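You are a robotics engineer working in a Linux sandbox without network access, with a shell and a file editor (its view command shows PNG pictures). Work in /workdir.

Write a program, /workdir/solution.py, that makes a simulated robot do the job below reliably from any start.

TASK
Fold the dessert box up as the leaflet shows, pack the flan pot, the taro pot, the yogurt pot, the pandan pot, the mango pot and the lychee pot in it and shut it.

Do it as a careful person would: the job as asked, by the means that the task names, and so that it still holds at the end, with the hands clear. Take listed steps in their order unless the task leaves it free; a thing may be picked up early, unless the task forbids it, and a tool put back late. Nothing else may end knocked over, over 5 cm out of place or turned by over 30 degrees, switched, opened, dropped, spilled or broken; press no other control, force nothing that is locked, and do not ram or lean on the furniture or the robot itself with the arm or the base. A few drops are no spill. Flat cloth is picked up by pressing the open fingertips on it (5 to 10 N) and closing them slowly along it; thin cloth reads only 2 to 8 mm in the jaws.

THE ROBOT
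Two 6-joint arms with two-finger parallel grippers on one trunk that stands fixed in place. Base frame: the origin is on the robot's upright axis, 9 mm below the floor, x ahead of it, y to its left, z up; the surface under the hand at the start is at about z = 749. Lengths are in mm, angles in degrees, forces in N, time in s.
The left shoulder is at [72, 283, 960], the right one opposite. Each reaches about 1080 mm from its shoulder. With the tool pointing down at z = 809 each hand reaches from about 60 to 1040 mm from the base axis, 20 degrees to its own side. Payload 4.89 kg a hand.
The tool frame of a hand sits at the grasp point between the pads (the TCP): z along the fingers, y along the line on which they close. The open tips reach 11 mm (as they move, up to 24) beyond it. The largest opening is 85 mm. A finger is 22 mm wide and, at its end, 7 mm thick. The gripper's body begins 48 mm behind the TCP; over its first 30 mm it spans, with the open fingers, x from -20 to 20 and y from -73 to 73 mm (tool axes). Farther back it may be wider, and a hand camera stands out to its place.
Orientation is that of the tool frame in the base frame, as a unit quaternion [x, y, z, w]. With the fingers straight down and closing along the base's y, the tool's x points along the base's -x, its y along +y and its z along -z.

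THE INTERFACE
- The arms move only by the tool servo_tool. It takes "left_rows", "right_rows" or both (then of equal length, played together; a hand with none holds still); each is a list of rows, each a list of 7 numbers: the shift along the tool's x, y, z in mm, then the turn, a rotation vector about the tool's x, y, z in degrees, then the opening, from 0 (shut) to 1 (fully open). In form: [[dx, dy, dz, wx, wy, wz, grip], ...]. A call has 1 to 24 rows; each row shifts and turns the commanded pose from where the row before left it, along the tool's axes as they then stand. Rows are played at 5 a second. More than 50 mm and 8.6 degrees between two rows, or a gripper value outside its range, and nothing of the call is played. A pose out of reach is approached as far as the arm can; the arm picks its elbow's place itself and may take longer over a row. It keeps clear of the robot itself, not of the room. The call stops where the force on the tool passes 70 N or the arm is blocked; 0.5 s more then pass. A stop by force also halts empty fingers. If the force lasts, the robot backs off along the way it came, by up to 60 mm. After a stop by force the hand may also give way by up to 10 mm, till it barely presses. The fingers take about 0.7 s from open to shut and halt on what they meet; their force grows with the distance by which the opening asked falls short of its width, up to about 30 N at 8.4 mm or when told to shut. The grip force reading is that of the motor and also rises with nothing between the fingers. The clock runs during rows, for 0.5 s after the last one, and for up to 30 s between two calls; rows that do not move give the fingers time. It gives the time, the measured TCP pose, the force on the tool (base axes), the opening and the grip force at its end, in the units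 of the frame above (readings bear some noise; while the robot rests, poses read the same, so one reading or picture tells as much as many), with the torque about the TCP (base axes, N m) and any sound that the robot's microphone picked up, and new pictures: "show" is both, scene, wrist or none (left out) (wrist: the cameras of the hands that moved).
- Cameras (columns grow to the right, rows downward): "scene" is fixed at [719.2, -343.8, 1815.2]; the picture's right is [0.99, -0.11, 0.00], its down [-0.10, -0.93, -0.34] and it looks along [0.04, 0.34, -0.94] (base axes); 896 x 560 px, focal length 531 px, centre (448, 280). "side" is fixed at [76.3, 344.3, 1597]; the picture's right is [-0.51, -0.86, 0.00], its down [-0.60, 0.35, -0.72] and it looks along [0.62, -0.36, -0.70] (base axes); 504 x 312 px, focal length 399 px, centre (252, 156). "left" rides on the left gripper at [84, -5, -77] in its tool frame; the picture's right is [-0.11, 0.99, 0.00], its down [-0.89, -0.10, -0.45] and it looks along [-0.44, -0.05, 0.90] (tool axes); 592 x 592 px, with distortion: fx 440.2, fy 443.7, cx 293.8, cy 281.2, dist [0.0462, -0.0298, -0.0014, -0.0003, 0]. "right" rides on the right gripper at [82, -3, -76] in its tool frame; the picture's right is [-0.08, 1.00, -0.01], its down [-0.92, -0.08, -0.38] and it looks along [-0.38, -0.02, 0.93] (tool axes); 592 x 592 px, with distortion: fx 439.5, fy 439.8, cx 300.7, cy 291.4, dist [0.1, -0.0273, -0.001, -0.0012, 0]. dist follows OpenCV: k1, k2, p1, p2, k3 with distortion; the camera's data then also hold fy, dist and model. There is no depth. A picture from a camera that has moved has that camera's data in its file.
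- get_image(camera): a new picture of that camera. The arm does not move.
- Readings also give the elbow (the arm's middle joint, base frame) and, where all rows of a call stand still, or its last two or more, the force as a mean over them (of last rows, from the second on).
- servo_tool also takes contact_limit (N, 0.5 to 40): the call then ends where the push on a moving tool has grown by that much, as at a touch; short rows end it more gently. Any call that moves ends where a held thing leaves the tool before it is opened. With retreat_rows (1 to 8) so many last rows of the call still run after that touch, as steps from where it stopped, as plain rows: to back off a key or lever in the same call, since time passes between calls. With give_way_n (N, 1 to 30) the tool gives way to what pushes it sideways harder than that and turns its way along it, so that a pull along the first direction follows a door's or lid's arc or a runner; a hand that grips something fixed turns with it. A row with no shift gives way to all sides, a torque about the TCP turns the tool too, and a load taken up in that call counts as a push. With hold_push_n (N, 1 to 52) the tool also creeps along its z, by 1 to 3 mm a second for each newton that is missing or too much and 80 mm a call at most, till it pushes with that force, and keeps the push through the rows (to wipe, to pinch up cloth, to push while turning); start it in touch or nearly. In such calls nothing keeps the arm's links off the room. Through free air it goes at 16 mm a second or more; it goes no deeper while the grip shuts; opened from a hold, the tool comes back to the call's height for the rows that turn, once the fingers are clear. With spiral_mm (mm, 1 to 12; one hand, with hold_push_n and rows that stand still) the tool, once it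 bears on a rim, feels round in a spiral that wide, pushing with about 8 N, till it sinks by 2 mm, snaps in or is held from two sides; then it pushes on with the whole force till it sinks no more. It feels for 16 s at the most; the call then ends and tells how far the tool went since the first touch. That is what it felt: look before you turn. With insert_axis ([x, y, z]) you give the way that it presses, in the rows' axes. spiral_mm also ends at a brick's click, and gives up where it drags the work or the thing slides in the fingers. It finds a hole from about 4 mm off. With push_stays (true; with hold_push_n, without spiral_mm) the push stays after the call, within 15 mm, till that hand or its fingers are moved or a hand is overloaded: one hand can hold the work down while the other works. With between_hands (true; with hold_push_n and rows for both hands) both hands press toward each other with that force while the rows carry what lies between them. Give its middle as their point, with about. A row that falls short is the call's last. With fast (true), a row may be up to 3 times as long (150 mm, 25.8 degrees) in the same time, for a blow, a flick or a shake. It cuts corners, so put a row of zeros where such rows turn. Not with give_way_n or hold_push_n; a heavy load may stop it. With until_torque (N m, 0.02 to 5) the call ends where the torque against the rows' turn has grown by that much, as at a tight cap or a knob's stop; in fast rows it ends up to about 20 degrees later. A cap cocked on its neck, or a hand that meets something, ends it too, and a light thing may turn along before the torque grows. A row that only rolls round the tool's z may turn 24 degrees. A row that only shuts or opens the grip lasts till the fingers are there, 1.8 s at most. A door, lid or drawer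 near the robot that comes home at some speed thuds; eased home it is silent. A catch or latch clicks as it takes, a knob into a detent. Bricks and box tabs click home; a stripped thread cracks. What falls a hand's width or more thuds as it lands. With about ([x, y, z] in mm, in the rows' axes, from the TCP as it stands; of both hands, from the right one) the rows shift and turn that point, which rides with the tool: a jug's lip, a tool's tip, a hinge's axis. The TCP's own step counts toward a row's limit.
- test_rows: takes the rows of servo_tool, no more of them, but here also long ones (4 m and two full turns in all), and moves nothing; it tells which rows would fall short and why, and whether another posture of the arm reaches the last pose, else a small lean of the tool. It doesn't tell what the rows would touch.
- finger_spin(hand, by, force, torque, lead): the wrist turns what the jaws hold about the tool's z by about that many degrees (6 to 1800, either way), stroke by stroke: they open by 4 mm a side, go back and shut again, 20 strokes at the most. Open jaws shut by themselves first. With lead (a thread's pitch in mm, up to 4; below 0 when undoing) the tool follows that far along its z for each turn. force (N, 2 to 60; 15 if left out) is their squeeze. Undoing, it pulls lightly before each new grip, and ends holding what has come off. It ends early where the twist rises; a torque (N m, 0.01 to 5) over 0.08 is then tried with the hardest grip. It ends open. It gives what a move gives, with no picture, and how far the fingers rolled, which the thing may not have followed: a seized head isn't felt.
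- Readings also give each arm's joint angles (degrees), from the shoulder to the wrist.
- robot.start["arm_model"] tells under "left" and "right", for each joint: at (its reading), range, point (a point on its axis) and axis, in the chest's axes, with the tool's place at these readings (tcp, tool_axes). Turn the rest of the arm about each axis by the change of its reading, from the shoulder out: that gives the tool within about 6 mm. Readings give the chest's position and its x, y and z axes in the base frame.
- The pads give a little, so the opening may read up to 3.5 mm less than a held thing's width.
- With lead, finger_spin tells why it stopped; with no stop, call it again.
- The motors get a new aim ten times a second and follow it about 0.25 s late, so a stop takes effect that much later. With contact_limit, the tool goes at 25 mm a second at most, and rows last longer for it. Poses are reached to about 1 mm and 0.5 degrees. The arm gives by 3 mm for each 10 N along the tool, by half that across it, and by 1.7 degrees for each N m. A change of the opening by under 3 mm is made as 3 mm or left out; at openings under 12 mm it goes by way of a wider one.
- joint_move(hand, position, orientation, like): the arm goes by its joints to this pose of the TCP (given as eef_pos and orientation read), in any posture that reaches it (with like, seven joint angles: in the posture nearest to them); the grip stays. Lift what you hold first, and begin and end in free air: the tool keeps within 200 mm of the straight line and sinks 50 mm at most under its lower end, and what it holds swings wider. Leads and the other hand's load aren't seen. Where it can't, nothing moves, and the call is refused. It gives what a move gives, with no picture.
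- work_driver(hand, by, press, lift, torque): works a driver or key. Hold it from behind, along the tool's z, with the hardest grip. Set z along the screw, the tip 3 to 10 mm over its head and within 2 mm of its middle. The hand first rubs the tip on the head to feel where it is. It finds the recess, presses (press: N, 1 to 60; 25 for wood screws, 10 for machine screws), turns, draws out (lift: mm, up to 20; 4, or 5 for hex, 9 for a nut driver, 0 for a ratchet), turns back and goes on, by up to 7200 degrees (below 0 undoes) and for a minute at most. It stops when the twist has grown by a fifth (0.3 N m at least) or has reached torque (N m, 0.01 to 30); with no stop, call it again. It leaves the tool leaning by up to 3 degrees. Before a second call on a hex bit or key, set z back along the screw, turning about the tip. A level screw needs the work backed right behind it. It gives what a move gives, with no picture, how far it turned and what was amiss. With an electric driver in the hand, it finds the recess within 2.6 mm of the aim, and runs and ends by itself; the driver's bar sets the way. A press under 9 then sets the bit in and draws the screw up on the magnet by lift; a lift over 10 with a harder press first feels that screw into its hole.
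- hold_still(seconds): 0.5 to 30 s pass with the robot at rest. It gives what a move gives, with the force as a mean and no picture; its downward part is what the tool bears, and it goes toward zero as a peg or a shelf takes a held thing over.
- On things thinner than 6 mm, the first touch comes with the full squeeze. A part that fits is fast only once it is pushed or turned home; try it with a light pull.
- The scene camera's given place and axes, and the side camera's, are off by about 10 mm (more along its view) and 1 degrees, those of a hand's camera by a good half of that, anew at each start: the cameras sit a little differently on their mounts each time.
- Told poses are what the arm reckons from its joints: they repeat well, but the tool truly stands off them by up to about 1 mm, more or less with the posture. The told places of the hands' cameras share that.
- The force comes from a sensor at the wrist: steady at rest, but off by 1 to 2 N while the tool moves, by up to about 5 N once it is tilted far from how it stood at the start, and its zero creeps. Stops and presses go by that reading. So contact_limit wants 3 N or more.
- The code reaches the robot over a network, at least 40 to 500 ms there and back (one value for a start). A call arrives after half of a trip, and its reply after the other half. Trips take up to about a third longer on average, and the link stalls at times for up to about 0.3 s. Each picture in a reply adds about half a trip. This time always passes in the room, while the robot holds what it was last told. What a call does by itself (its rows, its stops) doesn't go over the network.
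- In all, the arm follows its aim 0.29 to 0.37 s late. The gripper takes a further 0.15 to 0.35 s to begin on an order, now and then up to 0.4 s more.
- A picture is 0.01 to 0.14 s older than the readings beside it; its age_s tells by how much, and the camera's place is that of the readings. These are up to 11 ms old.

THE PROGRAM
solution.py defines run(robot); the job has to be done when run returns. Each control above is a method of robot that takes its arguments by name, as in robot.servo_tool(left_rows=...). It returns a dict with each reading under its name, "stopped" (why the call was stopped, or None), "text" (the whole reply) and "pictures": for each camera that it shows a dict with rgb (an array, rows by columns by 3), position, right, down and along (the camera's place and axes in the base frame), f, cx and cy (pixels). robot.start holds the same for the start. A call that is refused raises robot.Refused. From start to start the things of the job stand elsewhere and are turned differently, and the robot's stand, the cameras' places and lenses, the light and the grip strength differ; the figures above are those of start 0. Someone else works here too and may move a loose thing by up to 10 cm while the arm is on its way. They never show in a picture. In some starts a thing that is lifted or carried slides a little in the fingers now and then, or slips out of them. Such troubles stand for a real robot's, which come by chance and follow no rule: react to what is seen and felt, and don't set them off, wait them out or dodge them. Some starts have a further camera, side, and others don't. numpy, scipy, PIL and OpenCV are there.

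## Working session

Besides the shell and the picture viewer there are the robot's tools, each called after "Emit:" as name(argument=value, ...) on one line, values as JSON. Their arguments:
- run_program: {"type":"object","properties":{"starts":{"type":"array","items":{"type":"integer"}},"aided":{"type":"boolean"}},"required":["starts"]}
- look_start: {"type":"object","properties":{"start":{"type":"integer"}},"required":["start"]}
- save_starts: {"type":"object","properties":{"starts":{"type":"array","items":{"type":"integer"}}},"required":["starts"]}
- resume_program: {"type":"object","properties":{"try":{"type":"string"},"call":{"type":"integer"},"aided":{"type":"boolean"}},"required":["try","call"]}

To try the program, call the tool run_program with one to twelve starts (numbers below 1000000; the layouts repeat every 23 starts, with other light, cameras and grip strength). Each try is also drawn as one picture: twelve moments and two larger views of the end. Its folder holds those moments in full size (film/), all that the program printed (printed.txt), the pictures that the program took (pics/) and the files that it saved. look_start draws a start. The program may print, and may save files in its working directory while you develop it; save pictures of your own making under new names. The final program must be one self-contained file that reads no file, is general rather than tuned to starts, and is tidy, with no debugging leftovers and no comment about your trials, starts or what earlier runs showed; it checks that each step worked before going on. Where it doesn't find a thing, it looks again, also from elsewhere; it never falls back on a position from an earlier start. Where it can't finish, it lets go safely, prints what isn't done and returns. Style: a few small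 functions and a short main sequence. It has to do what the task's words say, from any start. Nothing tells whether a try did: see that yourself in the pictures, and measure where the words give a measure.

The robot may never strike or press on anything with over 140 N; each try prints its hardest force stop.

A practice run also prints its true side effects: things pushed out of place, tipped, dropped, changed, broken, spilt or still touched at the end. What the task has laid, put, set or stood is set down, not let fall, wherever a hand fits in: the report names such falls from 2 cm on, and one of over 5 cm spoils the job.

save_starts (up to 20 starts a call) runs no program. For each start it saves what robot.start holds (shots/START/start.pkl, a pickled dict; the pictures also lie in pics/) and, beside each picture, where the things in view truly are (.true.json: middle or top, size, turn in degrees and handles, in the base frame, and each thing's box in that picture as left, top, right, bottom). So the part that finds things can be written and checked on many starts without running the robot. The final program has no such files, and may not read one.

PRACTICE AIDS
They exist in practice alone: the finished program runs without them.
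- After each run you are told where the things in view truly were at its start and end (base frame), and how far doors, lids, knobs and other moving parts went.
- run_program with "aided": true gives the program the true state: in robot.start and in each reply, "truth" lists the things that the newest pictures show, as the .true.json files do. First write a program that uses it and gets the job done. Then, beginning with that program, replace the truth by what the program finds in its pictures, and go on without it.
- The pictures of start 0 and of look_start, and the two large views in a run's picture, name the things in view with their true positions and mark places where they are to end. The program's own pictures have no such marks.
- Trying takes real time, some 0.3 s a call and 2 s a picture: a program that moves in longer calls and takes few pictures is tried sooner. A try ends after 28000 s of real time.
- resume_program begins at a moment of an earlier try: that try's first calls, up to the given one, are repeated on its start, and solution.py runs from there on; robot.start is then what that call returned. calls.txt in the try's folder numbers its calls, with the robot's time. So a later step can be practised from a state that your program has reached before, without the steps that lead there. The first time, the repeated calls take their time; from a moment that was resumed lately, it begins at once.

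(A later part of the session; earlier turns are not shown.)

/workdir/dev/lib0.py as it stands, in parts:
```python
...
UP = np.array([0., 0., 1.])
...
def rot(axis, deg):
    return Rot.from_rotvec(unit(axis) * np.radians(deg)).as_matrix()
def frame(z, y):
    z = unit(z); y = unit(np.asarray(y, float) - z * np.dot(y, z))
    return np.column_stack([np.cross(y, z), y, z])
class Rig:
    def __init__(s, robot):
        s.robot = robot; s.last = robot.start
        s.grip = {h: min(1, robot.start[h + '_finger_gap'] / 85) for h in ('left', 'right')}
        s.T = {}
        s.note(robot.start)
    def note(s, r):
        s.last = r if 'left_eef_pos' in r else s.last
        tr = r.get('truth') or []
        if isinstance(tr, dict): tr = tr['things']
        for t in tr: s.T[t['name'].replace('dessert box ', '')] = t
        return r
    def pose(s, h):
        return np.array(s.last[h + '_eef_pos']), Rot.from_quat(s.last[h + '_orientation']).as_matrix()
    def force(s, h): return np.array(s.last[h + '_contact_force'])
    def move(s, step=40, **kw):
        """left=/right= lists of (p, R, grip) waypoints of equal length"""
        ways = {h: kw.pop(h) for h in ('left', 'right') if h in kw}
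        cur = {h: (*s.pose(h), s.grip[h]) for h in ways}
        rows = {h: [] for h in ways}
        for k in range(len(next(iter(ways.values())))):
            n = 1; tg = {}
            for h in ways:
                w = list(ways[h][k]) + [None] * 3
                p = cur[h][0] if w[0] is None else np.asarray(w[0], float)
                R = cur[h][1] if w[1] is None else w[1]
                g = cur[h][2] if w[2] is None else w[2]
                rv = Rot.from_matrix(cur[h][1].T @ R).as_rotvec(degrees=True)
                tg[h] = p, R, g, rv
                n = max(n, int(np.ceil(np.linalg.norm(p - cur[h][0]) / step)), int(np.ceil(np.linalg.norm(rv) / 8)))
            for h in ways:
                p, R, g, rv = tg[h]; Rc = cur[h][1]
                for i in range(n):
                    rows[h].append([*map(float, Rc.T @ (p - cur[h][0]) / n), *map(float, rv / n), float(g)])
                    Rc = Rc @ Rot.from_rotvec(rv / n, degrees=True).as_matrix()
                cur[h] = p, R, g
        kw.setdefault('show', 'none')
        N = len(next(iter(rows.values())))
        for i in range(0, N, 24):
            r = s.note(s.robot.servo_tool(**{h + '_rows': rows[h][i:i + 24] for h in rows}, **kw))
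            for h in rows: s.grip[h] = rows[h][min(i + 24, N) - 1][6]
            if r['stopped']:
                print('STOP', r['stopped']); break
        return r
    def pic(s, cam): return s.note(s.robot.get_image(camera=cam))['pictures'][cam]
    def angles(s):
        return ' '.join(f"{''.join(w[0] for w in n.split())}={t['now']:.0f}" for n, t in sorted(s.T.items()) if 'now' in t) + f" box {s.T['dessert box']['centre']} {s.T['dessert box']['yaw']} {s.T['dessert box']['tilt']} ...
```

```bash
cd /workdir; ls runs/003_start0 runs/003_start0/*/; cat runs/003_start0/calls.txt | cut -c1-200; grep -v -E "chest|elbow|torque|allow|right_|finger|orient" runs/003_start0/printed.txt | cut -c1-260
```

```text
runs/003_start0:
calls.txt
film
film.png
pics
printed.txt
solution.py

runs/003_start0/film/:
00_0s.png
01_3s.png
02_3s.png
03_12s.png
04_13s.png
05_18s.png
06_18s.png
07_25s.png
08_32s.png
09_37s.png
10_37s.png
11_39s.png

runs/003_start0/pics/:
000_left.json
000_left.png
000_right.json
000_right.png
000_scene.json
000_scene.png
000_side.json
000_side.png
002_left.json
002_left.png
003_scene.json
003_scene.png
005_right.json
005_right.png
008_right.json
008_right.png
009_scene.json
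009_scene.png
011_right.json
011_right.png
014_right.json
014_right.png
016_right.json
016_right.png
1 2.9 s servo_tool
2 3.1 s get_image
3 3.4 s get_image
4 7.0 s servo_tool
5 7.2 s get_image
6 12.2 s servo_tool
7 12.3 s get_image
8 12.6 s get_image
9 14.9 s servo_tool
10 15.1 s get_image
11 17.8 s servo_tool
12 18.0 s get_image
13 21.3 s servo_tool
14 21.5 s get_image
15 25.4 s servo_tool
16 28.6 s servo_tool
17 30.3 s hold_still
18 31.7 s servo_tool
19 33.4 s hold_still
20 34.8 s servo_tool
21 36.3 s servo_tool
22 37.3 s servo_tool
23 38.8 s servo_tool
/workdir/runs/003_start0 ['Refused', 'start']
{'name': 'dessert box', 'centre': [788.0, 56.0, 751.0], 'size': [212.0, 148.0, 3.0], 'yaw': -161.0, 'tilt': 0, 'foot_top_z': [749.0, 752.0]}
t: 2.9
left_eef_pos: [759.4, 170.3, 1010.1]
left_contact_force: [-1.5, 0.6, 0.0]
left_joint angles: [8.8, 41.2, 0.0, 50.8, 82.2, 88.5, 8.7]
dict_keys(['stopped', 'text', 'taken', 'truth', 'pictures'])
t: 7.0
left_eef_pos: [620.9, 329.7, 1000.6]
left_contact_force: [0.3, -0.3, 0.2]
left_joint angles: [-4.4, 11.5, 0.0, 98.4, 109.7, 90.2, -4.3]
{'name': 'dessert box', 'centre': [788.0, 56.0, 751.0], 'size': [212.0, 148.0, 3.0], 'yaw': -161.0, 'tilt': 0, 'foot_top_z': [749.0, 752.0]}
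{'name': 'flan pot', 'centre': [696.0, -315.0, 761.0], 'size': [47.0, 47.0, 24.0], 'yaw': 79.0, 'tilt': 0, 'foot_top_z': [749.0, 773.0]}
{'name': 'dessert box inside', 'top': [789.0, 54.0, 752.0], 'size': [186.0, 111.0], 'yaw': -161.0}
{'name': 'taro pot', 'centre': [584.0, 251.0, 761.0], 'size': [47.0, 47.0, 24.0], 'yaw': 36.0, 'tilt': 0, 'foot_top_z': [749.0, 773.0]}
{'name': 'yogurt pot', 'centre': [782.0, 470.0, 761.0], 'size': [47.0, 47.0, 24.0], 'yaw': -134.0, 'tilt': 0, 'foot_top_z': [749.0, 773.0]}
{'name': 'pandan pot', 'centre': [647.0, 366.0, 761.0], 'size': [47.0, 47.0, 24.0], 'yaw': -178.0, 'tilt': 0, 'foot_top_z': [749.0, 773.0]}
{'name': 'mango pot', 'centre': [830.0, -280.0, 761.0], 'size': [47.0, 47.0, 24.0], 'yaw': 77.0, 'tilt': 0, 'foot_top_z': [749.0, 773.0]}
{'name': 'lychee pot', 'centre': [931.0, -278.0, 761.0], 'size': [47.0, 47.0, 24.0], 'yaw': 177.0, 'tilt': 0, 'foot_top_z': [749.0, 773.0]}
{'name': 'dessert box right lid wing', 'centre': [737.0, -171.0, 751.0], 'handles': [[725.0, -189.0, 751.0]], 'moves': 'turns', 'axis': [-0.32, 0.95, 0.0], 'pivot': [754.0, -162.0, 751.0], 'now': 0.0, 'shut_open': [90.0, 0.0]}
{'name': 'dessert box right back ear', 'centre': [695.0, -81.0, 751.0], 'handles': [[706.0, -101.0, 751.0]], 'moves': 'turns', 'axis': [-0.95, -0.32, 0.0], 'pivot': [685.0, -54.0, 751.0], 'now': 0.0, 'shut_open': [90.0, 0.0]}
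{'name': 'dessert box lid', 'centre': [850.0, -129.0, 751.0], 'moves': 'turns', 'axis': [-0.95, -0.32, 0.0], 'pivot': [828.0, -64.0, 751.0], 'now': -0.0, 'shut_open': [90.0, 0.0]}
{'name': 'dessert box lid flap', 'centre': [879.0, -215.0, 751.0], 'handles': [[884.0, -229.0, 751.0]], 'moves': 'turns', 'axis': [-0.95, -0.32, 0.0], 'pivot': [872.0, -195.0, 751.0], 'now': 0.0, 'shut_open': [90.0, 0.0]}
{'name': 'dessert box right side', 'centre': [663.0, 13.0, 751.0], 'moves': 'turns', 'axis': [-0.32, 0.95, 0.0], 'pivot': [688.0, 22.0, 751.0], 'now': 0.0, 'shut_open': [90.0, 0.0]}
{'name': 'dessert box back wall', 'centre': [820.0, -39.0, 751.0], 'moves': 'turns', 'axis': [-0.95, -0.32, 0.0], 'pivot': [812.0, -15.0, 751.0], 'now': -0.0, 'shut_open': [90.0, 0.0]}
{'name': 'dessert box inner wall', 'centre': [738.0, 206.0, 751.0], 'handles': [[732.0, 222.0, 751.0]], 'moves': 'turns', 'axis': [0.95, 0.32, 0.0], 'pivot': [746.0, 181.0, 751.0], 'now': -0.0, 'shut_open': [90.0, 0.0]}
{'name': 'dessert box wall top', 'centre': [747.0, 178.0, 751.0], 'moves': 'turns', 'axis': [0.95, 0.32, 0.0], 'pivot': [748.0, 175.0, 751.0], 'now': -0.0, 'shut_open': [90.0, 0.0]}
{'name': 'dessert box front wall', 'centre': [756.0, 151.0, 751.0], 'moves': 'turns', 'axis': [0.95, 0.32, 0.0], 'pivot': [765.0, 126.0, 751.0], 'now': -0.0, 'shut_open': [90.0, 0.0]}
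{'name': 'dessert box left front ear', 'centre': [881.0, 195.0, 751.0], 'handles': [[864.0, 215.0, 751.0]], 'moves': 'turns', 'axis': [0.95, 0.32, 0.0], 'pivot': [891.0, 165.0, 751.0], 'now': -0.0, 'shut_open': [90.0, 0.0]}
{'name': 'dessert box right front ear', 'centre': [630.0, 111.0, 751.0], 'handles': [[626.0, 135.0, 751.0]], 'moves': 'turns', 'axis': [0.95, 0.32, 0.0], 'pivot': [640.0, 80.0, 751.0], 'now': -0.0, 'shut_open': [90.0, 0.0]}
{'name': 'dessert box left side', 'centre': [914.0, 98.0, 751.0], 'moves': 'turns', 'axis': [0.32, -0.95, 0.0], 'pivot': [889.0, 89.0, 751.0], 'now': 0.0, 'shut_open': [90.0, 0.0]}
{'name': 'dessert box left lid wing', 'centre': [966.0, -94.0, 751.0], 'handles': [[986.0, -101.0, 751.0]], 'moves': 'turns', 'axis': [0.32, -0.95, 0.0], 'pivot': [947.0, -97.0, 751.0], 'now': 0.0, 'shut_open': [90.0, 0.0]}
t: 12.2
left_eef_pos: [599.8, 120.1, 900.3]
left_contact_force: [0.3, 0.5, -0.2]
left_joint angles: [16.5, 23.5, 0.0, 98.5, 122.1, 89.9, 106.4]
t: 21.3
left_eef_pos: [599.8, 119.9, 900.3]
left_contact_force: [0.0, 0.0, 0.3]
left_joint angles: [16.4, 23.5, 0.0, 98.3, 121.9, 89.8, 16.2]
STOP stopped in row 12 (left hand): the force on the tool changed by as much as was asked; the commanded pose now lies on the row's line, as far along as the tool got
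t: 28.6
left_eef_pos: [719.8, 330.6, 773.3]
left_contact_force: [-0.1, 0.0, 0.8]
left_joint angles: [-3.8, 39.6, 0.0, 94.5, 134.0, 90.2, -3.9]
stopped in row 12 (left hand): the force on the tool changed by as much as was asked; the commanded pose now lies on the row's line, as far along as the tool got
t: 30.3
left_eef_pos: [719.9, 330.7, 773.3]
left_contact_force: [-0.2, -0.1, 0.5]
left_mean force: [-0.09, -0.18, 0.44]
left_joint angles: [-3.8, 39.6, 0.0, 94.5, 134.0, 90.2, -3.9]
t: 31.7
left_eef_pos: [719.9, 330.7, 773.3]
left_contact_force: [-1.9, -0.1, 7.0]
left_joint angles: [-3.8, 39.6, 0.0, 94.5, 134.1, 90.2, -3.9]
t: 33.4
left_eef_pos: [719.9, 330.7, 773.3]
left_contact_force: [-1.9, 0.1, 6.9]
left_mean force: [-1.98, -0.04, 6.93]
left_joint angles: [-3.8, 39.6, 0.0, 94.5, 134.1, 90.2, -3.9]
t: 34.8
left_eef_pos: [719.9, 330.7, 773.3]
left_contact_force: [-2.1, 0.0, 7.0]
left_mean force: [-2.0, -0.07, 6.97]
left_joint angles: [-3.8, 39.6, 0.0, 94.5, 134.1, 90.2, -3.9]
t: 36.3
left_eef_pos: [719.9, 330.7, 773.3]
left_contact_force: [-1.9, 0.2, 7.1]
left_joint angles: [-3.8, 39.6, 0.0, 94.5, 134.1, 90.2, -3.9]
t: 37.3
left_eef_pos: [719.9, 330.7, 773.3]
left_contact_force: [-2.9, 0.0, 9.1]
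left_joint angles: [-3.8, 39.6, 0.0, 94.5, 134.1, 90.2, -3.9]
t: 38.8
left_eef_pos: [719.6, 330.4, 799.3]
left_contact_force: [0.0, -0.2, -0.1]
left_joint angles: [-3.8, 37.2, 0.0, 93.9, 131.1, 90.2, -3.8]
```

```bash
cd /workdir; cat > dev/mont.py <<'E'
import sys, cv2, numpy as np, os
# mont.py out cols width files...
out, cols, w = sys.argv[1], int(sys.argv[2]), int(sys.argv[3])
ims=[]
for f in sys.argv[4:]:
    crop=None
    if ':' in f: f,c=f.split(':'); crop=list(map(int,c.split(',')))
    im=cv2.imread(f)
    if crop: im=im[crop[1]:crop[3],crop[0]:crop[2]]
    s=w/im.shape[1]
    im=cv2.resize(im,None,fx=s,fy=s,interpolation=cv2.INTER_AREA if s<1 else cv2.INTER_CUBIC)
    im=cv2.resize(im,(w,im.shape[0]))
    cv2.putText(im,os.path.basename(f)[:-4],(3,14),0,0.5,(0,0,255),1)
    ims.append(im)
rows=[]
for i in range(0,len(ims),cols):
    r=ims[i:i+cols]; h=max(x.shape[0] for x in r)
    r=[np.pad(x,((0,h-x.shape[0]),(0,0),(0,0))) for x in r]+[np.zeros((h,w,3),np.uint8)]*(cols-len(r))
    rows.append(np.hstack(r))
cv2.imwrite(out,np.vstack(rows))
E
cd runs/003_start0/pics; python3 /workdir/dev/mont.py /workdir/tmp/a.png 3 592 002_left.png 005_right.png 008_right.png 011_right.png 014_right.png 016_right.png
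```

```text
(no output)
```

View /workdir/tmp/a.png

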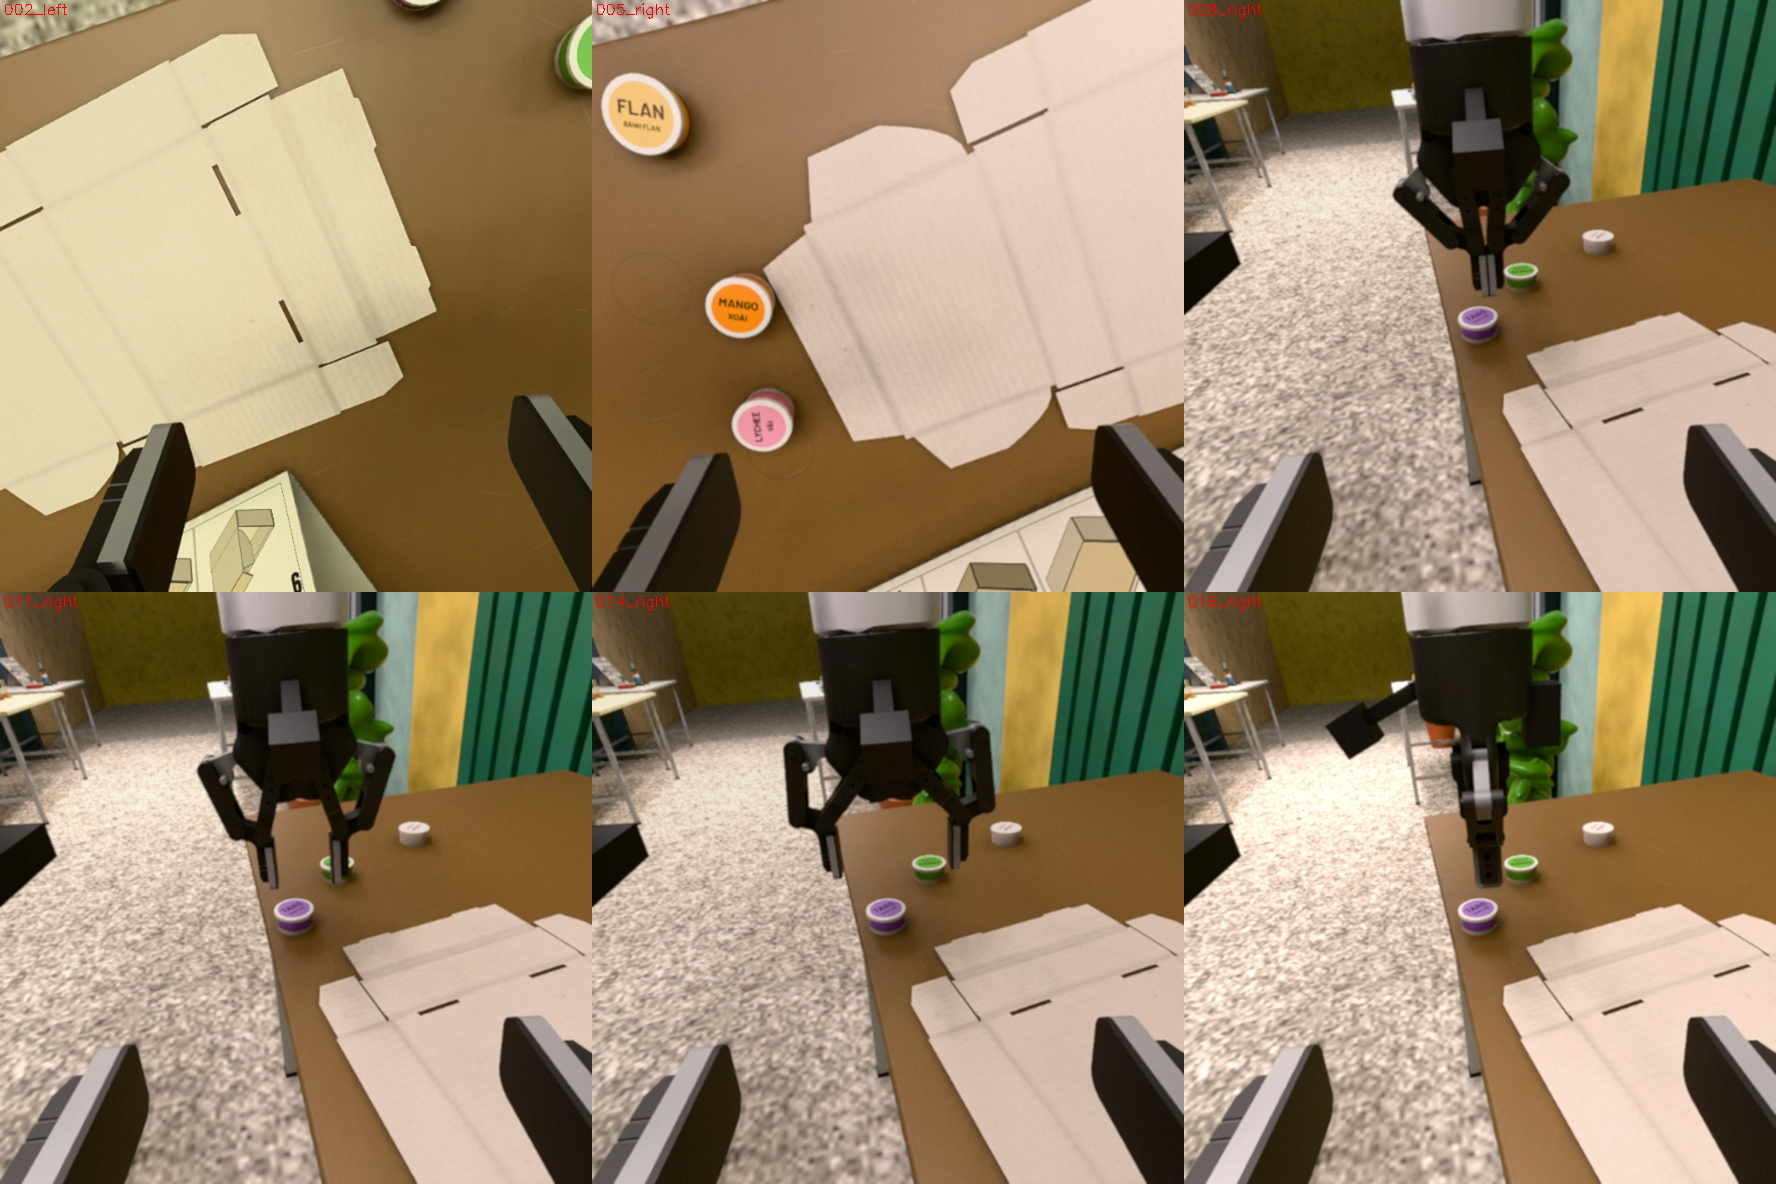

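```bash
cd /workdir; cat > dev/vis.py <<'E'
import cv2, json, numpy as np
def load(f):
    c=json.load(open(f[:-4]+'.json')); c['rgb']=cv2.imread(f)[:,:,::-1].copy(); return c
def project(c,P):
    d=np.asarray(P,float)-c['position']
    z=d@np.asarray(c['along']); x=d@np.asarray(c['right'])/z; y=d@np.asarray(c['down'])/z
    if 'dist' in c:
        k1,k2,p1,p2,k3=c['dist']; r2=x*x+y*y; s=1+k1*r2+k2*r2*r2+k3*r2**3
        x,y=np.where(r2<1.2,x*s+2*p1*x*y+p2*(r2+2*x*x),9),y*s+p1*(r2+2*y*y)+2*p2*x*y
    return np.stack([c['f']*x+c['cx'],c.get('fy',c['f'])*y+c['cy']],-1)
def ortho(c,o,yaw,xr,yr,z,s):
    a=np.radians(yaw); X,Y=np.meshgrid(np.arange(*xr,1/s),np.arange(*yr,1/s),indexing='ij')
    P=np.stack([o[0]+np.cos(a)*X-np.sin(a)*Y,o[1]+np.sin(a)*X+np.cos(a)*Y,X*0+z],-1)
    uv=project(c,P).astype(np.float32)
    return cv2.remap(c['rgb'],uv[...,0],uv[...,1],cv2.INTER_CUBIC)
E
cat > /tmp/a.py <<'E'
import sys; sys.path.insert(0,'dev')
from vis import *
out=[]
for f,yr in (('002_left',(-200,20)),('005_right',(60,320))):
    c=load(f'runs/003_start0/pics/{f}.png'); s=4
    im=ortho(c,(788.4,55.5),-161.2,(-170,170),yr,752,s)[:,:,::-1].copy()
    for x in range(-160,170,20):
        cv2.putText(im,str(x),(0,(x+170)*s),0,0.4,(0,0,255))
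        for y in range(yr[0],yr[1],20): cv2.circle(im,((y-yr[0])*s,(x+170)*s),1,(255,0,0),-1)
    for y in range(yr[0],yr[1],20): cv2.putText(im,str(y),((y-yr[0])*s,12),0,0.4,(0,0,255))
    out.append(im)
cv2.imwrite('tmp/a.png',np.hstack(out))
E
python3 /tmp/a.py
```

```text
(no output)
```

View /workdir/tmp/a.png

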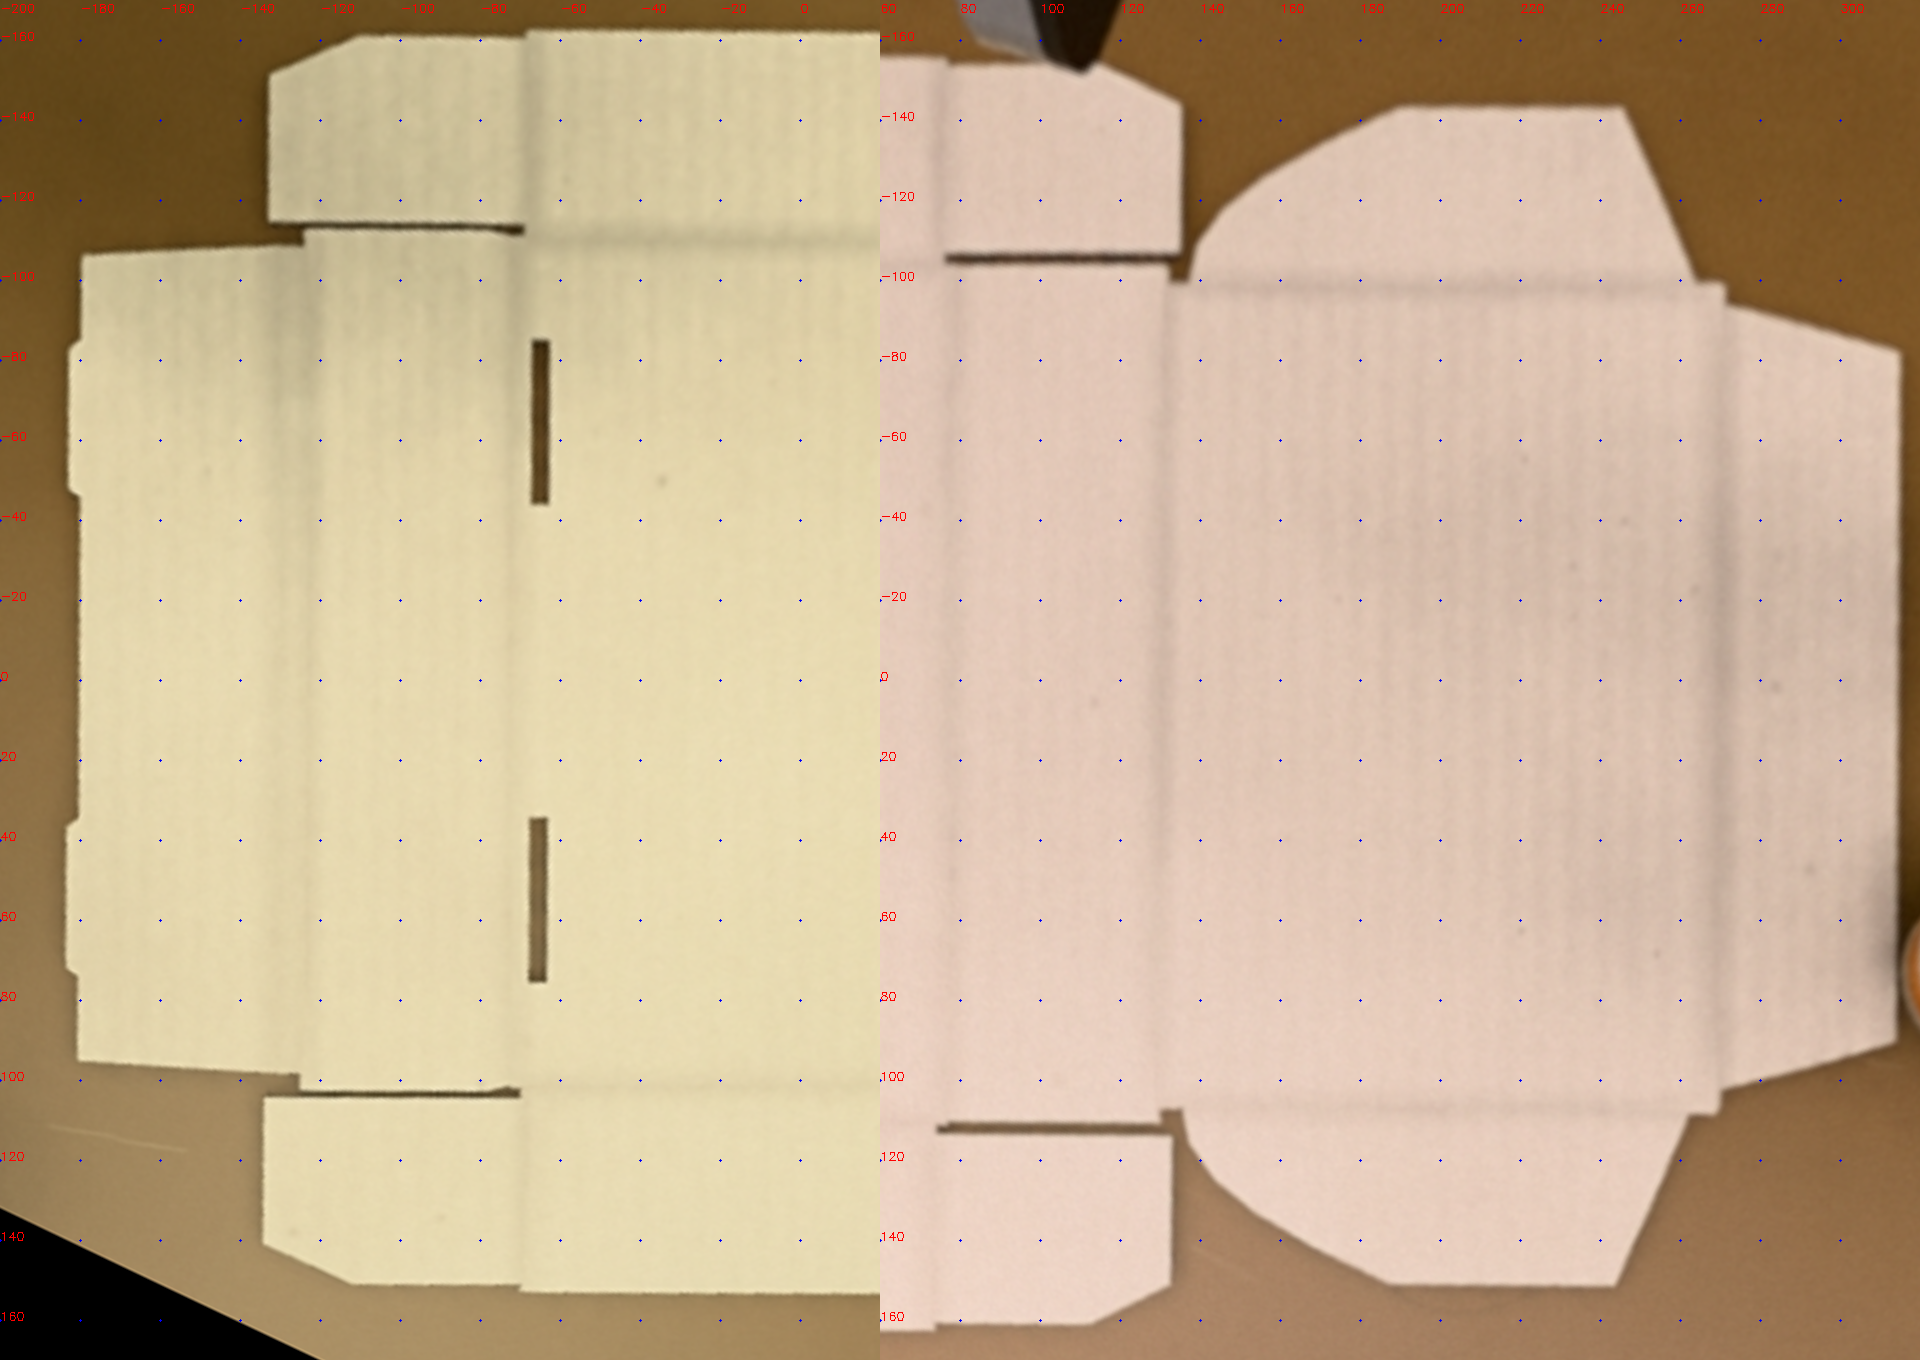

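```bash
cd /workdir; python3 - <<'E'
s=open('dev/lib0.py').read()
s=s.replace("        s.note(robot.start)\n","        s.note(robot.start)\n        s.cmd = {h: s.pose(h) for h in ('left', 'right')}\n")
s=s.replace("cur = {h: (*s.pose(h), s.grip[h]) for h in ways}","cur = {h: (*s.cmd[h], s.grip[h]) for h in ways}")
s=s.replace("""                print('STOP', r['stopped']); break
        return r""","""                print('STOP', r['stopped'][:150]); break
        for h in rows: s.cmd[h] = s.pose(h) if r['stopped'] else cur[h][:2]
        for l in r['text'].split('\\n'):
            if l and not l.startswith(('t:', 'left_', 'right_', 'chest', 'left joints', 'right joints', 'stopped')): print('   >>', l[:300])
        return r""")
s+='''
    def box(s):
        b = s.T['dessert box']
        s.o = np.array([*b['centre'][:2], b['foot_top_z'][0]]); s.B = rot(UP, b['yaw']); s.W, s.D = b['size'][:2]
    def at(s, tip, Rb, g=0, L=24.3):
        R = s.B @ Rb
        return s.o + s.B @ np.asarray(tip, float) - L * R[:, 2], R, g
    def tip(s, h, L=24.3):
        p, R = s.pose(h); return s.B.T @ (p + L * R[:, 2] - s.o)
    def st(s, tag=''):
        print(tag, *[f"{h[0]} {s.tip(h)} e{s.B.T @ (s.pose(h)[0] - s.cmd[h][0])} F{s.B.T @ s.force(h)}" for h in ('left', 'right')])
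'''
open('dev/lib0.py','w').write(s)
E
cat > dev/e2.py <<'E'
def run(robot):
    g = Rig(robot); g.box(); W, D = g.W, g.D; H = 51.7
    RL = frame([-0.3, 0.5, -0.85], [0, -1, 0]); RR = frame([0, -0.3, -1], [0, -1, 0])
    g.move(left=[g.at([0, -30, 60], RL)], right=[g.at([W/2 + H + 18, 10, 60], RR)])
    g.move(left=[g.at([0, -30, 14], RL)], right=[g.at([W/2 + H + 18, 10, 10], RR)]); g.st()
    g.move(left=[g.at([0, -30, 0], RL)], step=2, contact_limit=4); g.st()
    g.move(left=[(g.cmd['left'][0] - 7 * UP,)]); g.st()
    g.move(right=[g.at([W/2 + H + 18, 10, -4], RR)], step=1, contact_limit=3); g.st()
    z = g.tip('right')[2] + 0.7
    g.move(right=[g.at([W/2 + H + 18, 10, z], RR)]); g.st()
    g.move(right=[g.at([W/2 + H + 5, 10, z], RR)], step=1, contact_limit=3); g.st()
    x = g.tip('right')[0]
    g.move(right=[g.at([x - 1, 10, z], RR)]); g.st()
    arc = lambda a: g.at([x - H + (H - 1) * np.cos(np.radians(a)), 10, z + (H - 1) * np.sin(np.radians(a))], RR)
    for a in (5, 15, 30, 45):
        g.move(right=[arc(b) for b in np.linspace(max(0, a - 10), a, 3)]); g.st(a)
        g.pic('right'); print(g.angles())
    for xx in (20, 11, 0, -11, -22):
        g.move(right=[g.at([W/2 + 35, 10, 30], RR), g.at([W/2 + xx, 10, 30], RR)], step=5); g.st(xx)
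        g.pic('right'); print(g.angles())
        g.move(right=[g.at([W/2 + 60, 10, 20], RR)], step=10); g.st(xx)
        g.pic('right'); print(g.angles())
    robot.hold_still(seconds=10); g.pic('right'); print(g.angles())
    robot.hold_still(seconds=20); g.pic('right'); print(g.angles())
E
cat dev/lib0.py dev/e2.py > solution.py
```

```text
(no output)
```

Emit:
run_program(starts=[0], aided=true)

```text
start 0: the program ran to its end; ended at 85 s after 40 calls; force stops 0; side effects: flan box is still touched; picture: runs/004_start0/film.png
truly, at the start (base frame, mm): dessert box middle [788.0, 56.0, 751.0], turned -161.0 degrees; flan pot middle [696.0, -315.0, 761.0], turned 79.0 degrees; dessert box inside top [789.0, 54.0, 752.0], turned -161.0 degrees; taro pot middle [584.0, 251.0, 761.0], turned 36.0 degrees; yogurt pot middle [782.0, 470.0, 761.0], turned -134.0 degrees; pandan pot middle [647.0, 366.0, 761.0], turned -178.0 degrees; mango pot middle [830.0, -280.0, 761.0], turned 77.0 degrees; lychee pot middle [931.0, -278.0, 761.0], turned 177.0 degrees; dessert box right lid wing middle [737.0, -171.0, 751.0], turned to 0.0 degrees (shut 90.0, open 0.0); dessert box right back ear middle [695.0, -81.0, 751.0], turned to 0.0 degrees (shut 90.0, open 0.0); dessert box lid middle [850.0, -129.0, 751.0], turned to -0.0 degrees (shut 90.0, open 0.0); dessert box lid flap middle [879.0, -215.0, 751.0], turned to 0.0 degrees (shut 90.0, open 0.0); dessert box right side middle [663.0, 13.0, 751.0], turned to 0.0 degrees (shut 90.0, open 0.0); dessert box back wall middle [820.0, -39.0, 751.0], turned to -0.0 degrees (shut 90.0, open 0.0); dessert box inner wall middle [738.0, 206.0, 751.0], turned to -0.0 degrees (shut 90.0, open 0.0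); dessert box wall top middle [747.0, 178.0, 751.0], turned to -0.0 degrees (shut 90.0, open 0.0)
truly, at the end (base frame, mm): dessert box middle [789.0, 56.0, 751.0], turned -161.0 degrees; flan pot middle [696.0, -315.0, 761.0], turned 79.0 degrees; dessert box inside top [790.0, 54.0, 752.0], turned -161.0 degrees; taro pot middle [584.0, 251.0, 761.0], turned 36.0 degrees; yogurt pot middle [782.0, 470.0, 761.0], turned -134.0 degrees; pandan pot middle [647.0, 366.0, 761.0], turned -178.0 degrees; mango pot middle [830.0, -280.0, 761.0], turned 77.0 degrees; lychee pot middle [931.0, -278.0, 761.0], turned 177.0 degrees; dessert box right side middle [664.0, 14.0, 751.0], turned to 0.2 degrees (shut 90.0, open 0.0); dessert box front wall middle [757.0, 151.0, 751.0], turned to -0.0 degrees (shut 90.0, open 0.0); dessert box wall top middle [748.0, 179.0, 751.0], turned to -0.0 degrees (shut 90.0, open 0.0); dessert box right back ear middle [696.0, -81.0, 751.0], turned to -0.0 degrees (shut 90.0, open 0.0); dessert box inner wall middle [738.0, 206.0, 751.0], turned to 0.0 degrees (shut 90.0, open 0.0); dessert box right front ear middle [631.0, 111.0, 751.0], turned to -0.0 degrees (shut 90.0, open 0.0); dessert box back wall middle [821.0, -39.0, 751.0], turned to -0.0 degrees (shut 90.0, open 0.0); dessert box left side middle [915.0, 99.0, 751.0], turned to -0.0 degrees (shut 90.0, open 0.0)
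truly, parts that move: dessert box right lid wing turns from 90 (shut) to 0 (open) degrees: 0 at the start, 0 to 0 on the way, 0 at the end; dessert box right back ear turns from 90 (shut) to 0 (open) degrees: 0 at the start, 0 to 0 on the way, -0 at the end; dessert box lid turns from 90 (shut) to 0 (open) degrees: -0 at the start, -0 to -0 on the way, -0 at the end; dessert box lid flap turns from 90 (shut) to 0 (open) degrees: 0 at the start, 0 to 0 on the way, 0 at the end; dessert box right side turns from 90 (shut) to 0 (open) degrees: 0 at the start, 0 to 0.2 on the way, 0.2 at the end; dessert box back wall turns from 90 (shut) to 0 (open) degrees: -0 at the start, -0 to -0 on the way, -0 at the end; dessert box inner wall turns from 90 (shut) to 0 (open) degrees: -0 at the start, -0 to -0 on the way, 0 at the end; dessert box wall top turns from 90 (shut) to 0 (open) degrees: -0 at the start, -0 to -0 on the way, -0 at the end
 F[-3.4  2.1  2.3] r [152.5   9.8  38.2] e[ 0.5 -0.3  0. ] F[ 0.1 -0.6  0.8]
bw=-0 fw=0 iw=-0 ls=0 l=-0 lf=0 rbe=0 rfe=0 rlw=0 rs=0 wt=-0 box [789.0, 56.0, 751.0] -161.0 0
20 l [  0.5 -29.7   8.5] e[ 0.1 -0.   7.1] F[-3.3  2.2  2.3] r [125.6  10.1  29.9] e[-0.4 -0.  -0.1] F[ 0.6 -0.   0.2]
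bw=-0 fw=0 iw=-0 ls=0 l=-0 lf=0 rbe=0 rfe=0 rlw=0 rs=0 wt=-0 box [789.0, 56.0, 751.0] -161.0 0
20 l [  0.5 -29.7   8.5] e[ 0.1 -0.1  7.1] F[-3.2  2.4  2.2] r [165.9  10.7  19.8] e[-0.1  0.6 -0.2] F[-0.2  0.5  0.6]
bw=-0 fw=0 iw=-0 ls=0 l=-0 lf=0 rbe=0 rfe=0 rlw=0 rs=0 wt=-0 box [789.0, 56.0, 751.0] -161.0 0
11 l [  0.5 -29.7   8.5] e[ 0.1 -0.   7.1] F[-3.   2.2  2.2] r [117.1  10.   29.7] e[ 0.  -0.2 -0.3] F[ 0.  -0.2  0.4]
bw=-0 fw=0 iw=-0 ls=0 l=-0 lf=0 rbe=0 rfe=0 rlw=0 rs=0 wt=-0 box [789.0, 56.0, 751.0] -161.0 0
11 l [  0.5 -29.7   8.5] e[ 0.1 -0.1  7.1] F[-3.   2.5  2. ] r [166.4  10.6  19.9] e[ 0.4  0.5 -0.1] F[-0.7  0.   0.9]
bw=-0 fw=0 iw=-0 ls=0 l=-0 lf=0 rbe=0 rfe=0 rlw=0 rs=0 wt=-0 box [789.0, 56.0, 751.0] -161.0 0
0 l [  0.5 -29.7   8.4] e[ 0.1 -0.   7. ] F[-3.6  2.3  2.3] r [105.5   9.8  29.6] e[-0.5 -0.3 -0.4] F[ 0.4 -0.1  0.5]
bw=-0 fw=0 iw=-0 ls=0 l=-0 lf=0 rbe=0 rfe=0 rlw=0 rs=0 wt=-0 box [789.0, 56.0, 751.0] -161.0 0
0 l [  0.5 -29.7   8.4] e[ 0.1 -0.   7. ] F[-3.5  2.2  2.2] r [166.    9.7  20.4] e[ 0.  -0.4  0.4] F[-0.   0.5  0.5]
bw=-0 fw=0 iw=-0 ls=0 l=-0 lf=0 rbe=0 rfe=0 rlw=0 rs=0 wt=-0 box [789.0, 56.0, 751.0] -161.0 0
-11 l [  0.5 -29.7   8.4] e[ 0.1 -0.   7. ] F[-3.1  2.2  2.2] r [94.9  9.9 30. ] e[-0.2 -0.2  0. ] F[0.1 0.3 0.5]
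bw=-0 fw=0 iw=-0 ls=0 l=-0 lf=0 rbe=0 rfe=0 rlw=0 rs=0 wt=-0 box [789.0, 56.0, 751.0] -161.0 0
-11 l [  0.5 -29.7   8.5] e[ 0.1 -0.   7.1] F[-3.2  2.2  2.1] r [166.   10.3  20.3] e[-0.1  0.2  0.3] F[-0.4 -0.5  1.1]
bw=-0 fw=0 iw=-0 ls=0 l=-0 lf=0 rbe=0 rfe=0 rlw=0 rs=0 wt=-0 box [789.0, 56.0, 751.0] -161.0 0
-22 l [  0.5 -29.7   8.5] e[ 0.1 -0.   7.1] F[-2.9  2.1  2.5] r [84.6  9.9 29.7] e[ 0.6 -0.2 -0.3] F[ 0.2 -0.5  0.5]
bw=-0 fw=0 iw=-0 ls=0 l=-0 lf=0 rbe=0 rfe=0 rlw=0 rs=0 wt=-0 box [789.0, 56.0, 751.0] -161.0 0
-22 l [  0.5 -29.7   8.5] e[ 0.1 -0.1  7.1] F[-3.6  2.   2.1] r [166.4  10.   19.7] e[ 0.4 -0.1 -0.3] F[-0.7  0.1  1. ]
bw=-0 fw=0 iw=-0 ls=-0 l=-0 lf=0 rbe=0 rfe=0 rlw=0 rs=0 wt=-0 box [789.0, 56.0, 751.0] -161.0 0
bw=-0 fw=0 iw=-0 ls=-0 l=-0 lf=0 rbe=0 rfe=0 rlw=0 rs=0 wt=-0 box [789.0, 56.0, 751.0] -161.0 0
bw=-0 fw=-0 iw=0 ls=-0 l=-0 lf=0 rbe=-0 rfe=-0 rlw=0 rs=0 wt=-0 box [789.0, 56.0, 751.0] -161.0 0
```

```bash
cd /workdir; head -22 runs/004_start0/printed.txt | grep -v "^bw"
```

```text
 l [  0.4 -29.5  14.4] e[0.4 0.5 0.4] F[-3.   2.6  1.6] r [176.    9.8   9.7] e[ 0.3 -0.2 -0.3] F[ 0.3 -0.2  0.9]
STOP stopped in row 7 (left hand): the force on the tool changed by as much as was asked; the commanded pose now lies on the row's line, as far along as th
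 l [  0.5 -29.8   8.3] e[0. 0. 0.] F[-3.9  2.9  3.1] r [176.1   9.8   9.7] e[ 0.5 -0.1 -0.3] F[ 0.6 -0.2  1.2]
 l [  0.4 -29.8   7.2] e[-0.  -0.1  5.8] F[-1.6  1.3 14.6] r [176.4   9.7  10. ] e[ 0.8 -0.2  0. ] F[ 0.3 -0.1  1.2]
STOP stopped in row 11 (right hand): the force on the tool changed by as much as was asked; the commanded pose now lies on the row's line, as far along as 
 l [  0.5 -29.6   8. ] e[0.1 0.1 6.6] F[-3.2  2.6  3.9] r [176.5   9.8   1.6] e[0. 0. 0.] F[-0.5  0.4  1.4]
 l [  0.5 -29.6   8.1] e[0.1 0.1 6.7] F[-3.4  2.2  3.9] r [175.3  10.5   1.9] e[-0.3  0.6 -0.4] F[-0.3  0.2  1. ]
STOP stopped in row 11 (right hand): the force on the tool changed by as much as was asked; the commanded pose now lies on the row's line, as far along as 
 l [  0.4 -29.8   8.4] e[-0.1 -0.2  7. ] F[-4.   2.1  2.3] r [167.8   9.8   2. ] e[0. 0. 0.] F[-0.1  0.1  0.6]
 l [  0.4 -29.7   8.5] e[-0.  -0.1  7.1] F[-3.6  2.   2.1] r [167.3  10.4   2.4] e[0.4 0.2 0.1] F[0.8 0.2 0.9]
5 l [  0.4 -29.7   8.4] e[-0.  -0.1  7. ] F[-3.5  2.2  2. ] r [167.4  10.4   6.6] e[ 0.8  0.3 -0.1] F[ 0.2 -0.2  0.6]
15 l [  0.4 -29.7   8.5] e[-0.  -0.1  7.1] F[-3.4  2.2  2.1] r [165.   10.4  15.5] e[-0.   0.3  0.1] F[ 0.3 -0.1  0.5]
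30 l [  0.4 -29.7   8.4] e[-0.  -0.1  7. ] F[-3.7  2.3  2.1] r [159.9  10.3  27.9] e[-0.1  0.2  0.2] F[-0.4 -0.6  0.2]
45 l [  0.4 -29.7   8.4] e[-0.  -0.1  7. ] F[-3.4  2.1  2.3] r [152.5   9.8  38.2] e[ 0.5 -0.3  0. ] F[ 0.1 -0.6  0.8]
20 l [  0.5 -29.7   8.5] e[ 0.1 -0.   7.1] F[-3.3  2.2  2.3] r [125.6  10.1  29.9] e[-0.4 -0.  -0.1] F[ 0.6 -0.   0.2]
20 l [  0.5 -29.7   8.5] e[ 0.1 -0.1  7.1] F[-3.2  2.4  2.2] r [165.9  10.7  19.8] e[-0.1  0.6 -0.2] F[-0.2  0.5  0.6]
```

```bash
cd /workdir; python3 - <<'E'
s=open('dev/lib0.py').read()
s=s.replace("r['stopped'][:150]","r['stopped'][:75]")
s+='''
    def still(s, h, n=3, **kw):
        kw.setdefault('show', 'none')
        r = s.note(s.robot.servo_tool(**{h + '_rows': [[0, 0, 0, 0, 0, 0, s.grip[h]]] * n}, **kw))
        if r['stopped']: print('STOP', r['stopped'])
        if 'hold_push_n' in kw: s.cmd[h] = s.pose(h)
        return r
    def ang(s, cam, *names):
        s.pic(cam)
        A = {''.join(w[0] for w in n.split()): t['now'] for n, t in s.T.items() if 'now' in t}
        print('   ', *[f"{n}={A.get(n)}" for n in names], *s.T['dessert box']['centre'], s.T['dessert box']['yaw'])
'''
open('dev/lib0.py','w').write(s)
s=open('dev/e2.py').read()
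s=s.replace("g.move(left=[(g.cmd['left'][0] - 7 * UP,)]); g.st()","g.still('left', 5, hold_push_n=25, push_stays=True); g.st()")
s=s.replace("g.pic('right'); print(g.angles())","g.ang('right','rs','rfe')")
open('dev/e2.py','w').write(s)
E
cat dev/lib0.py dev/e2.py > solution.py
```

```text
(no output)
```

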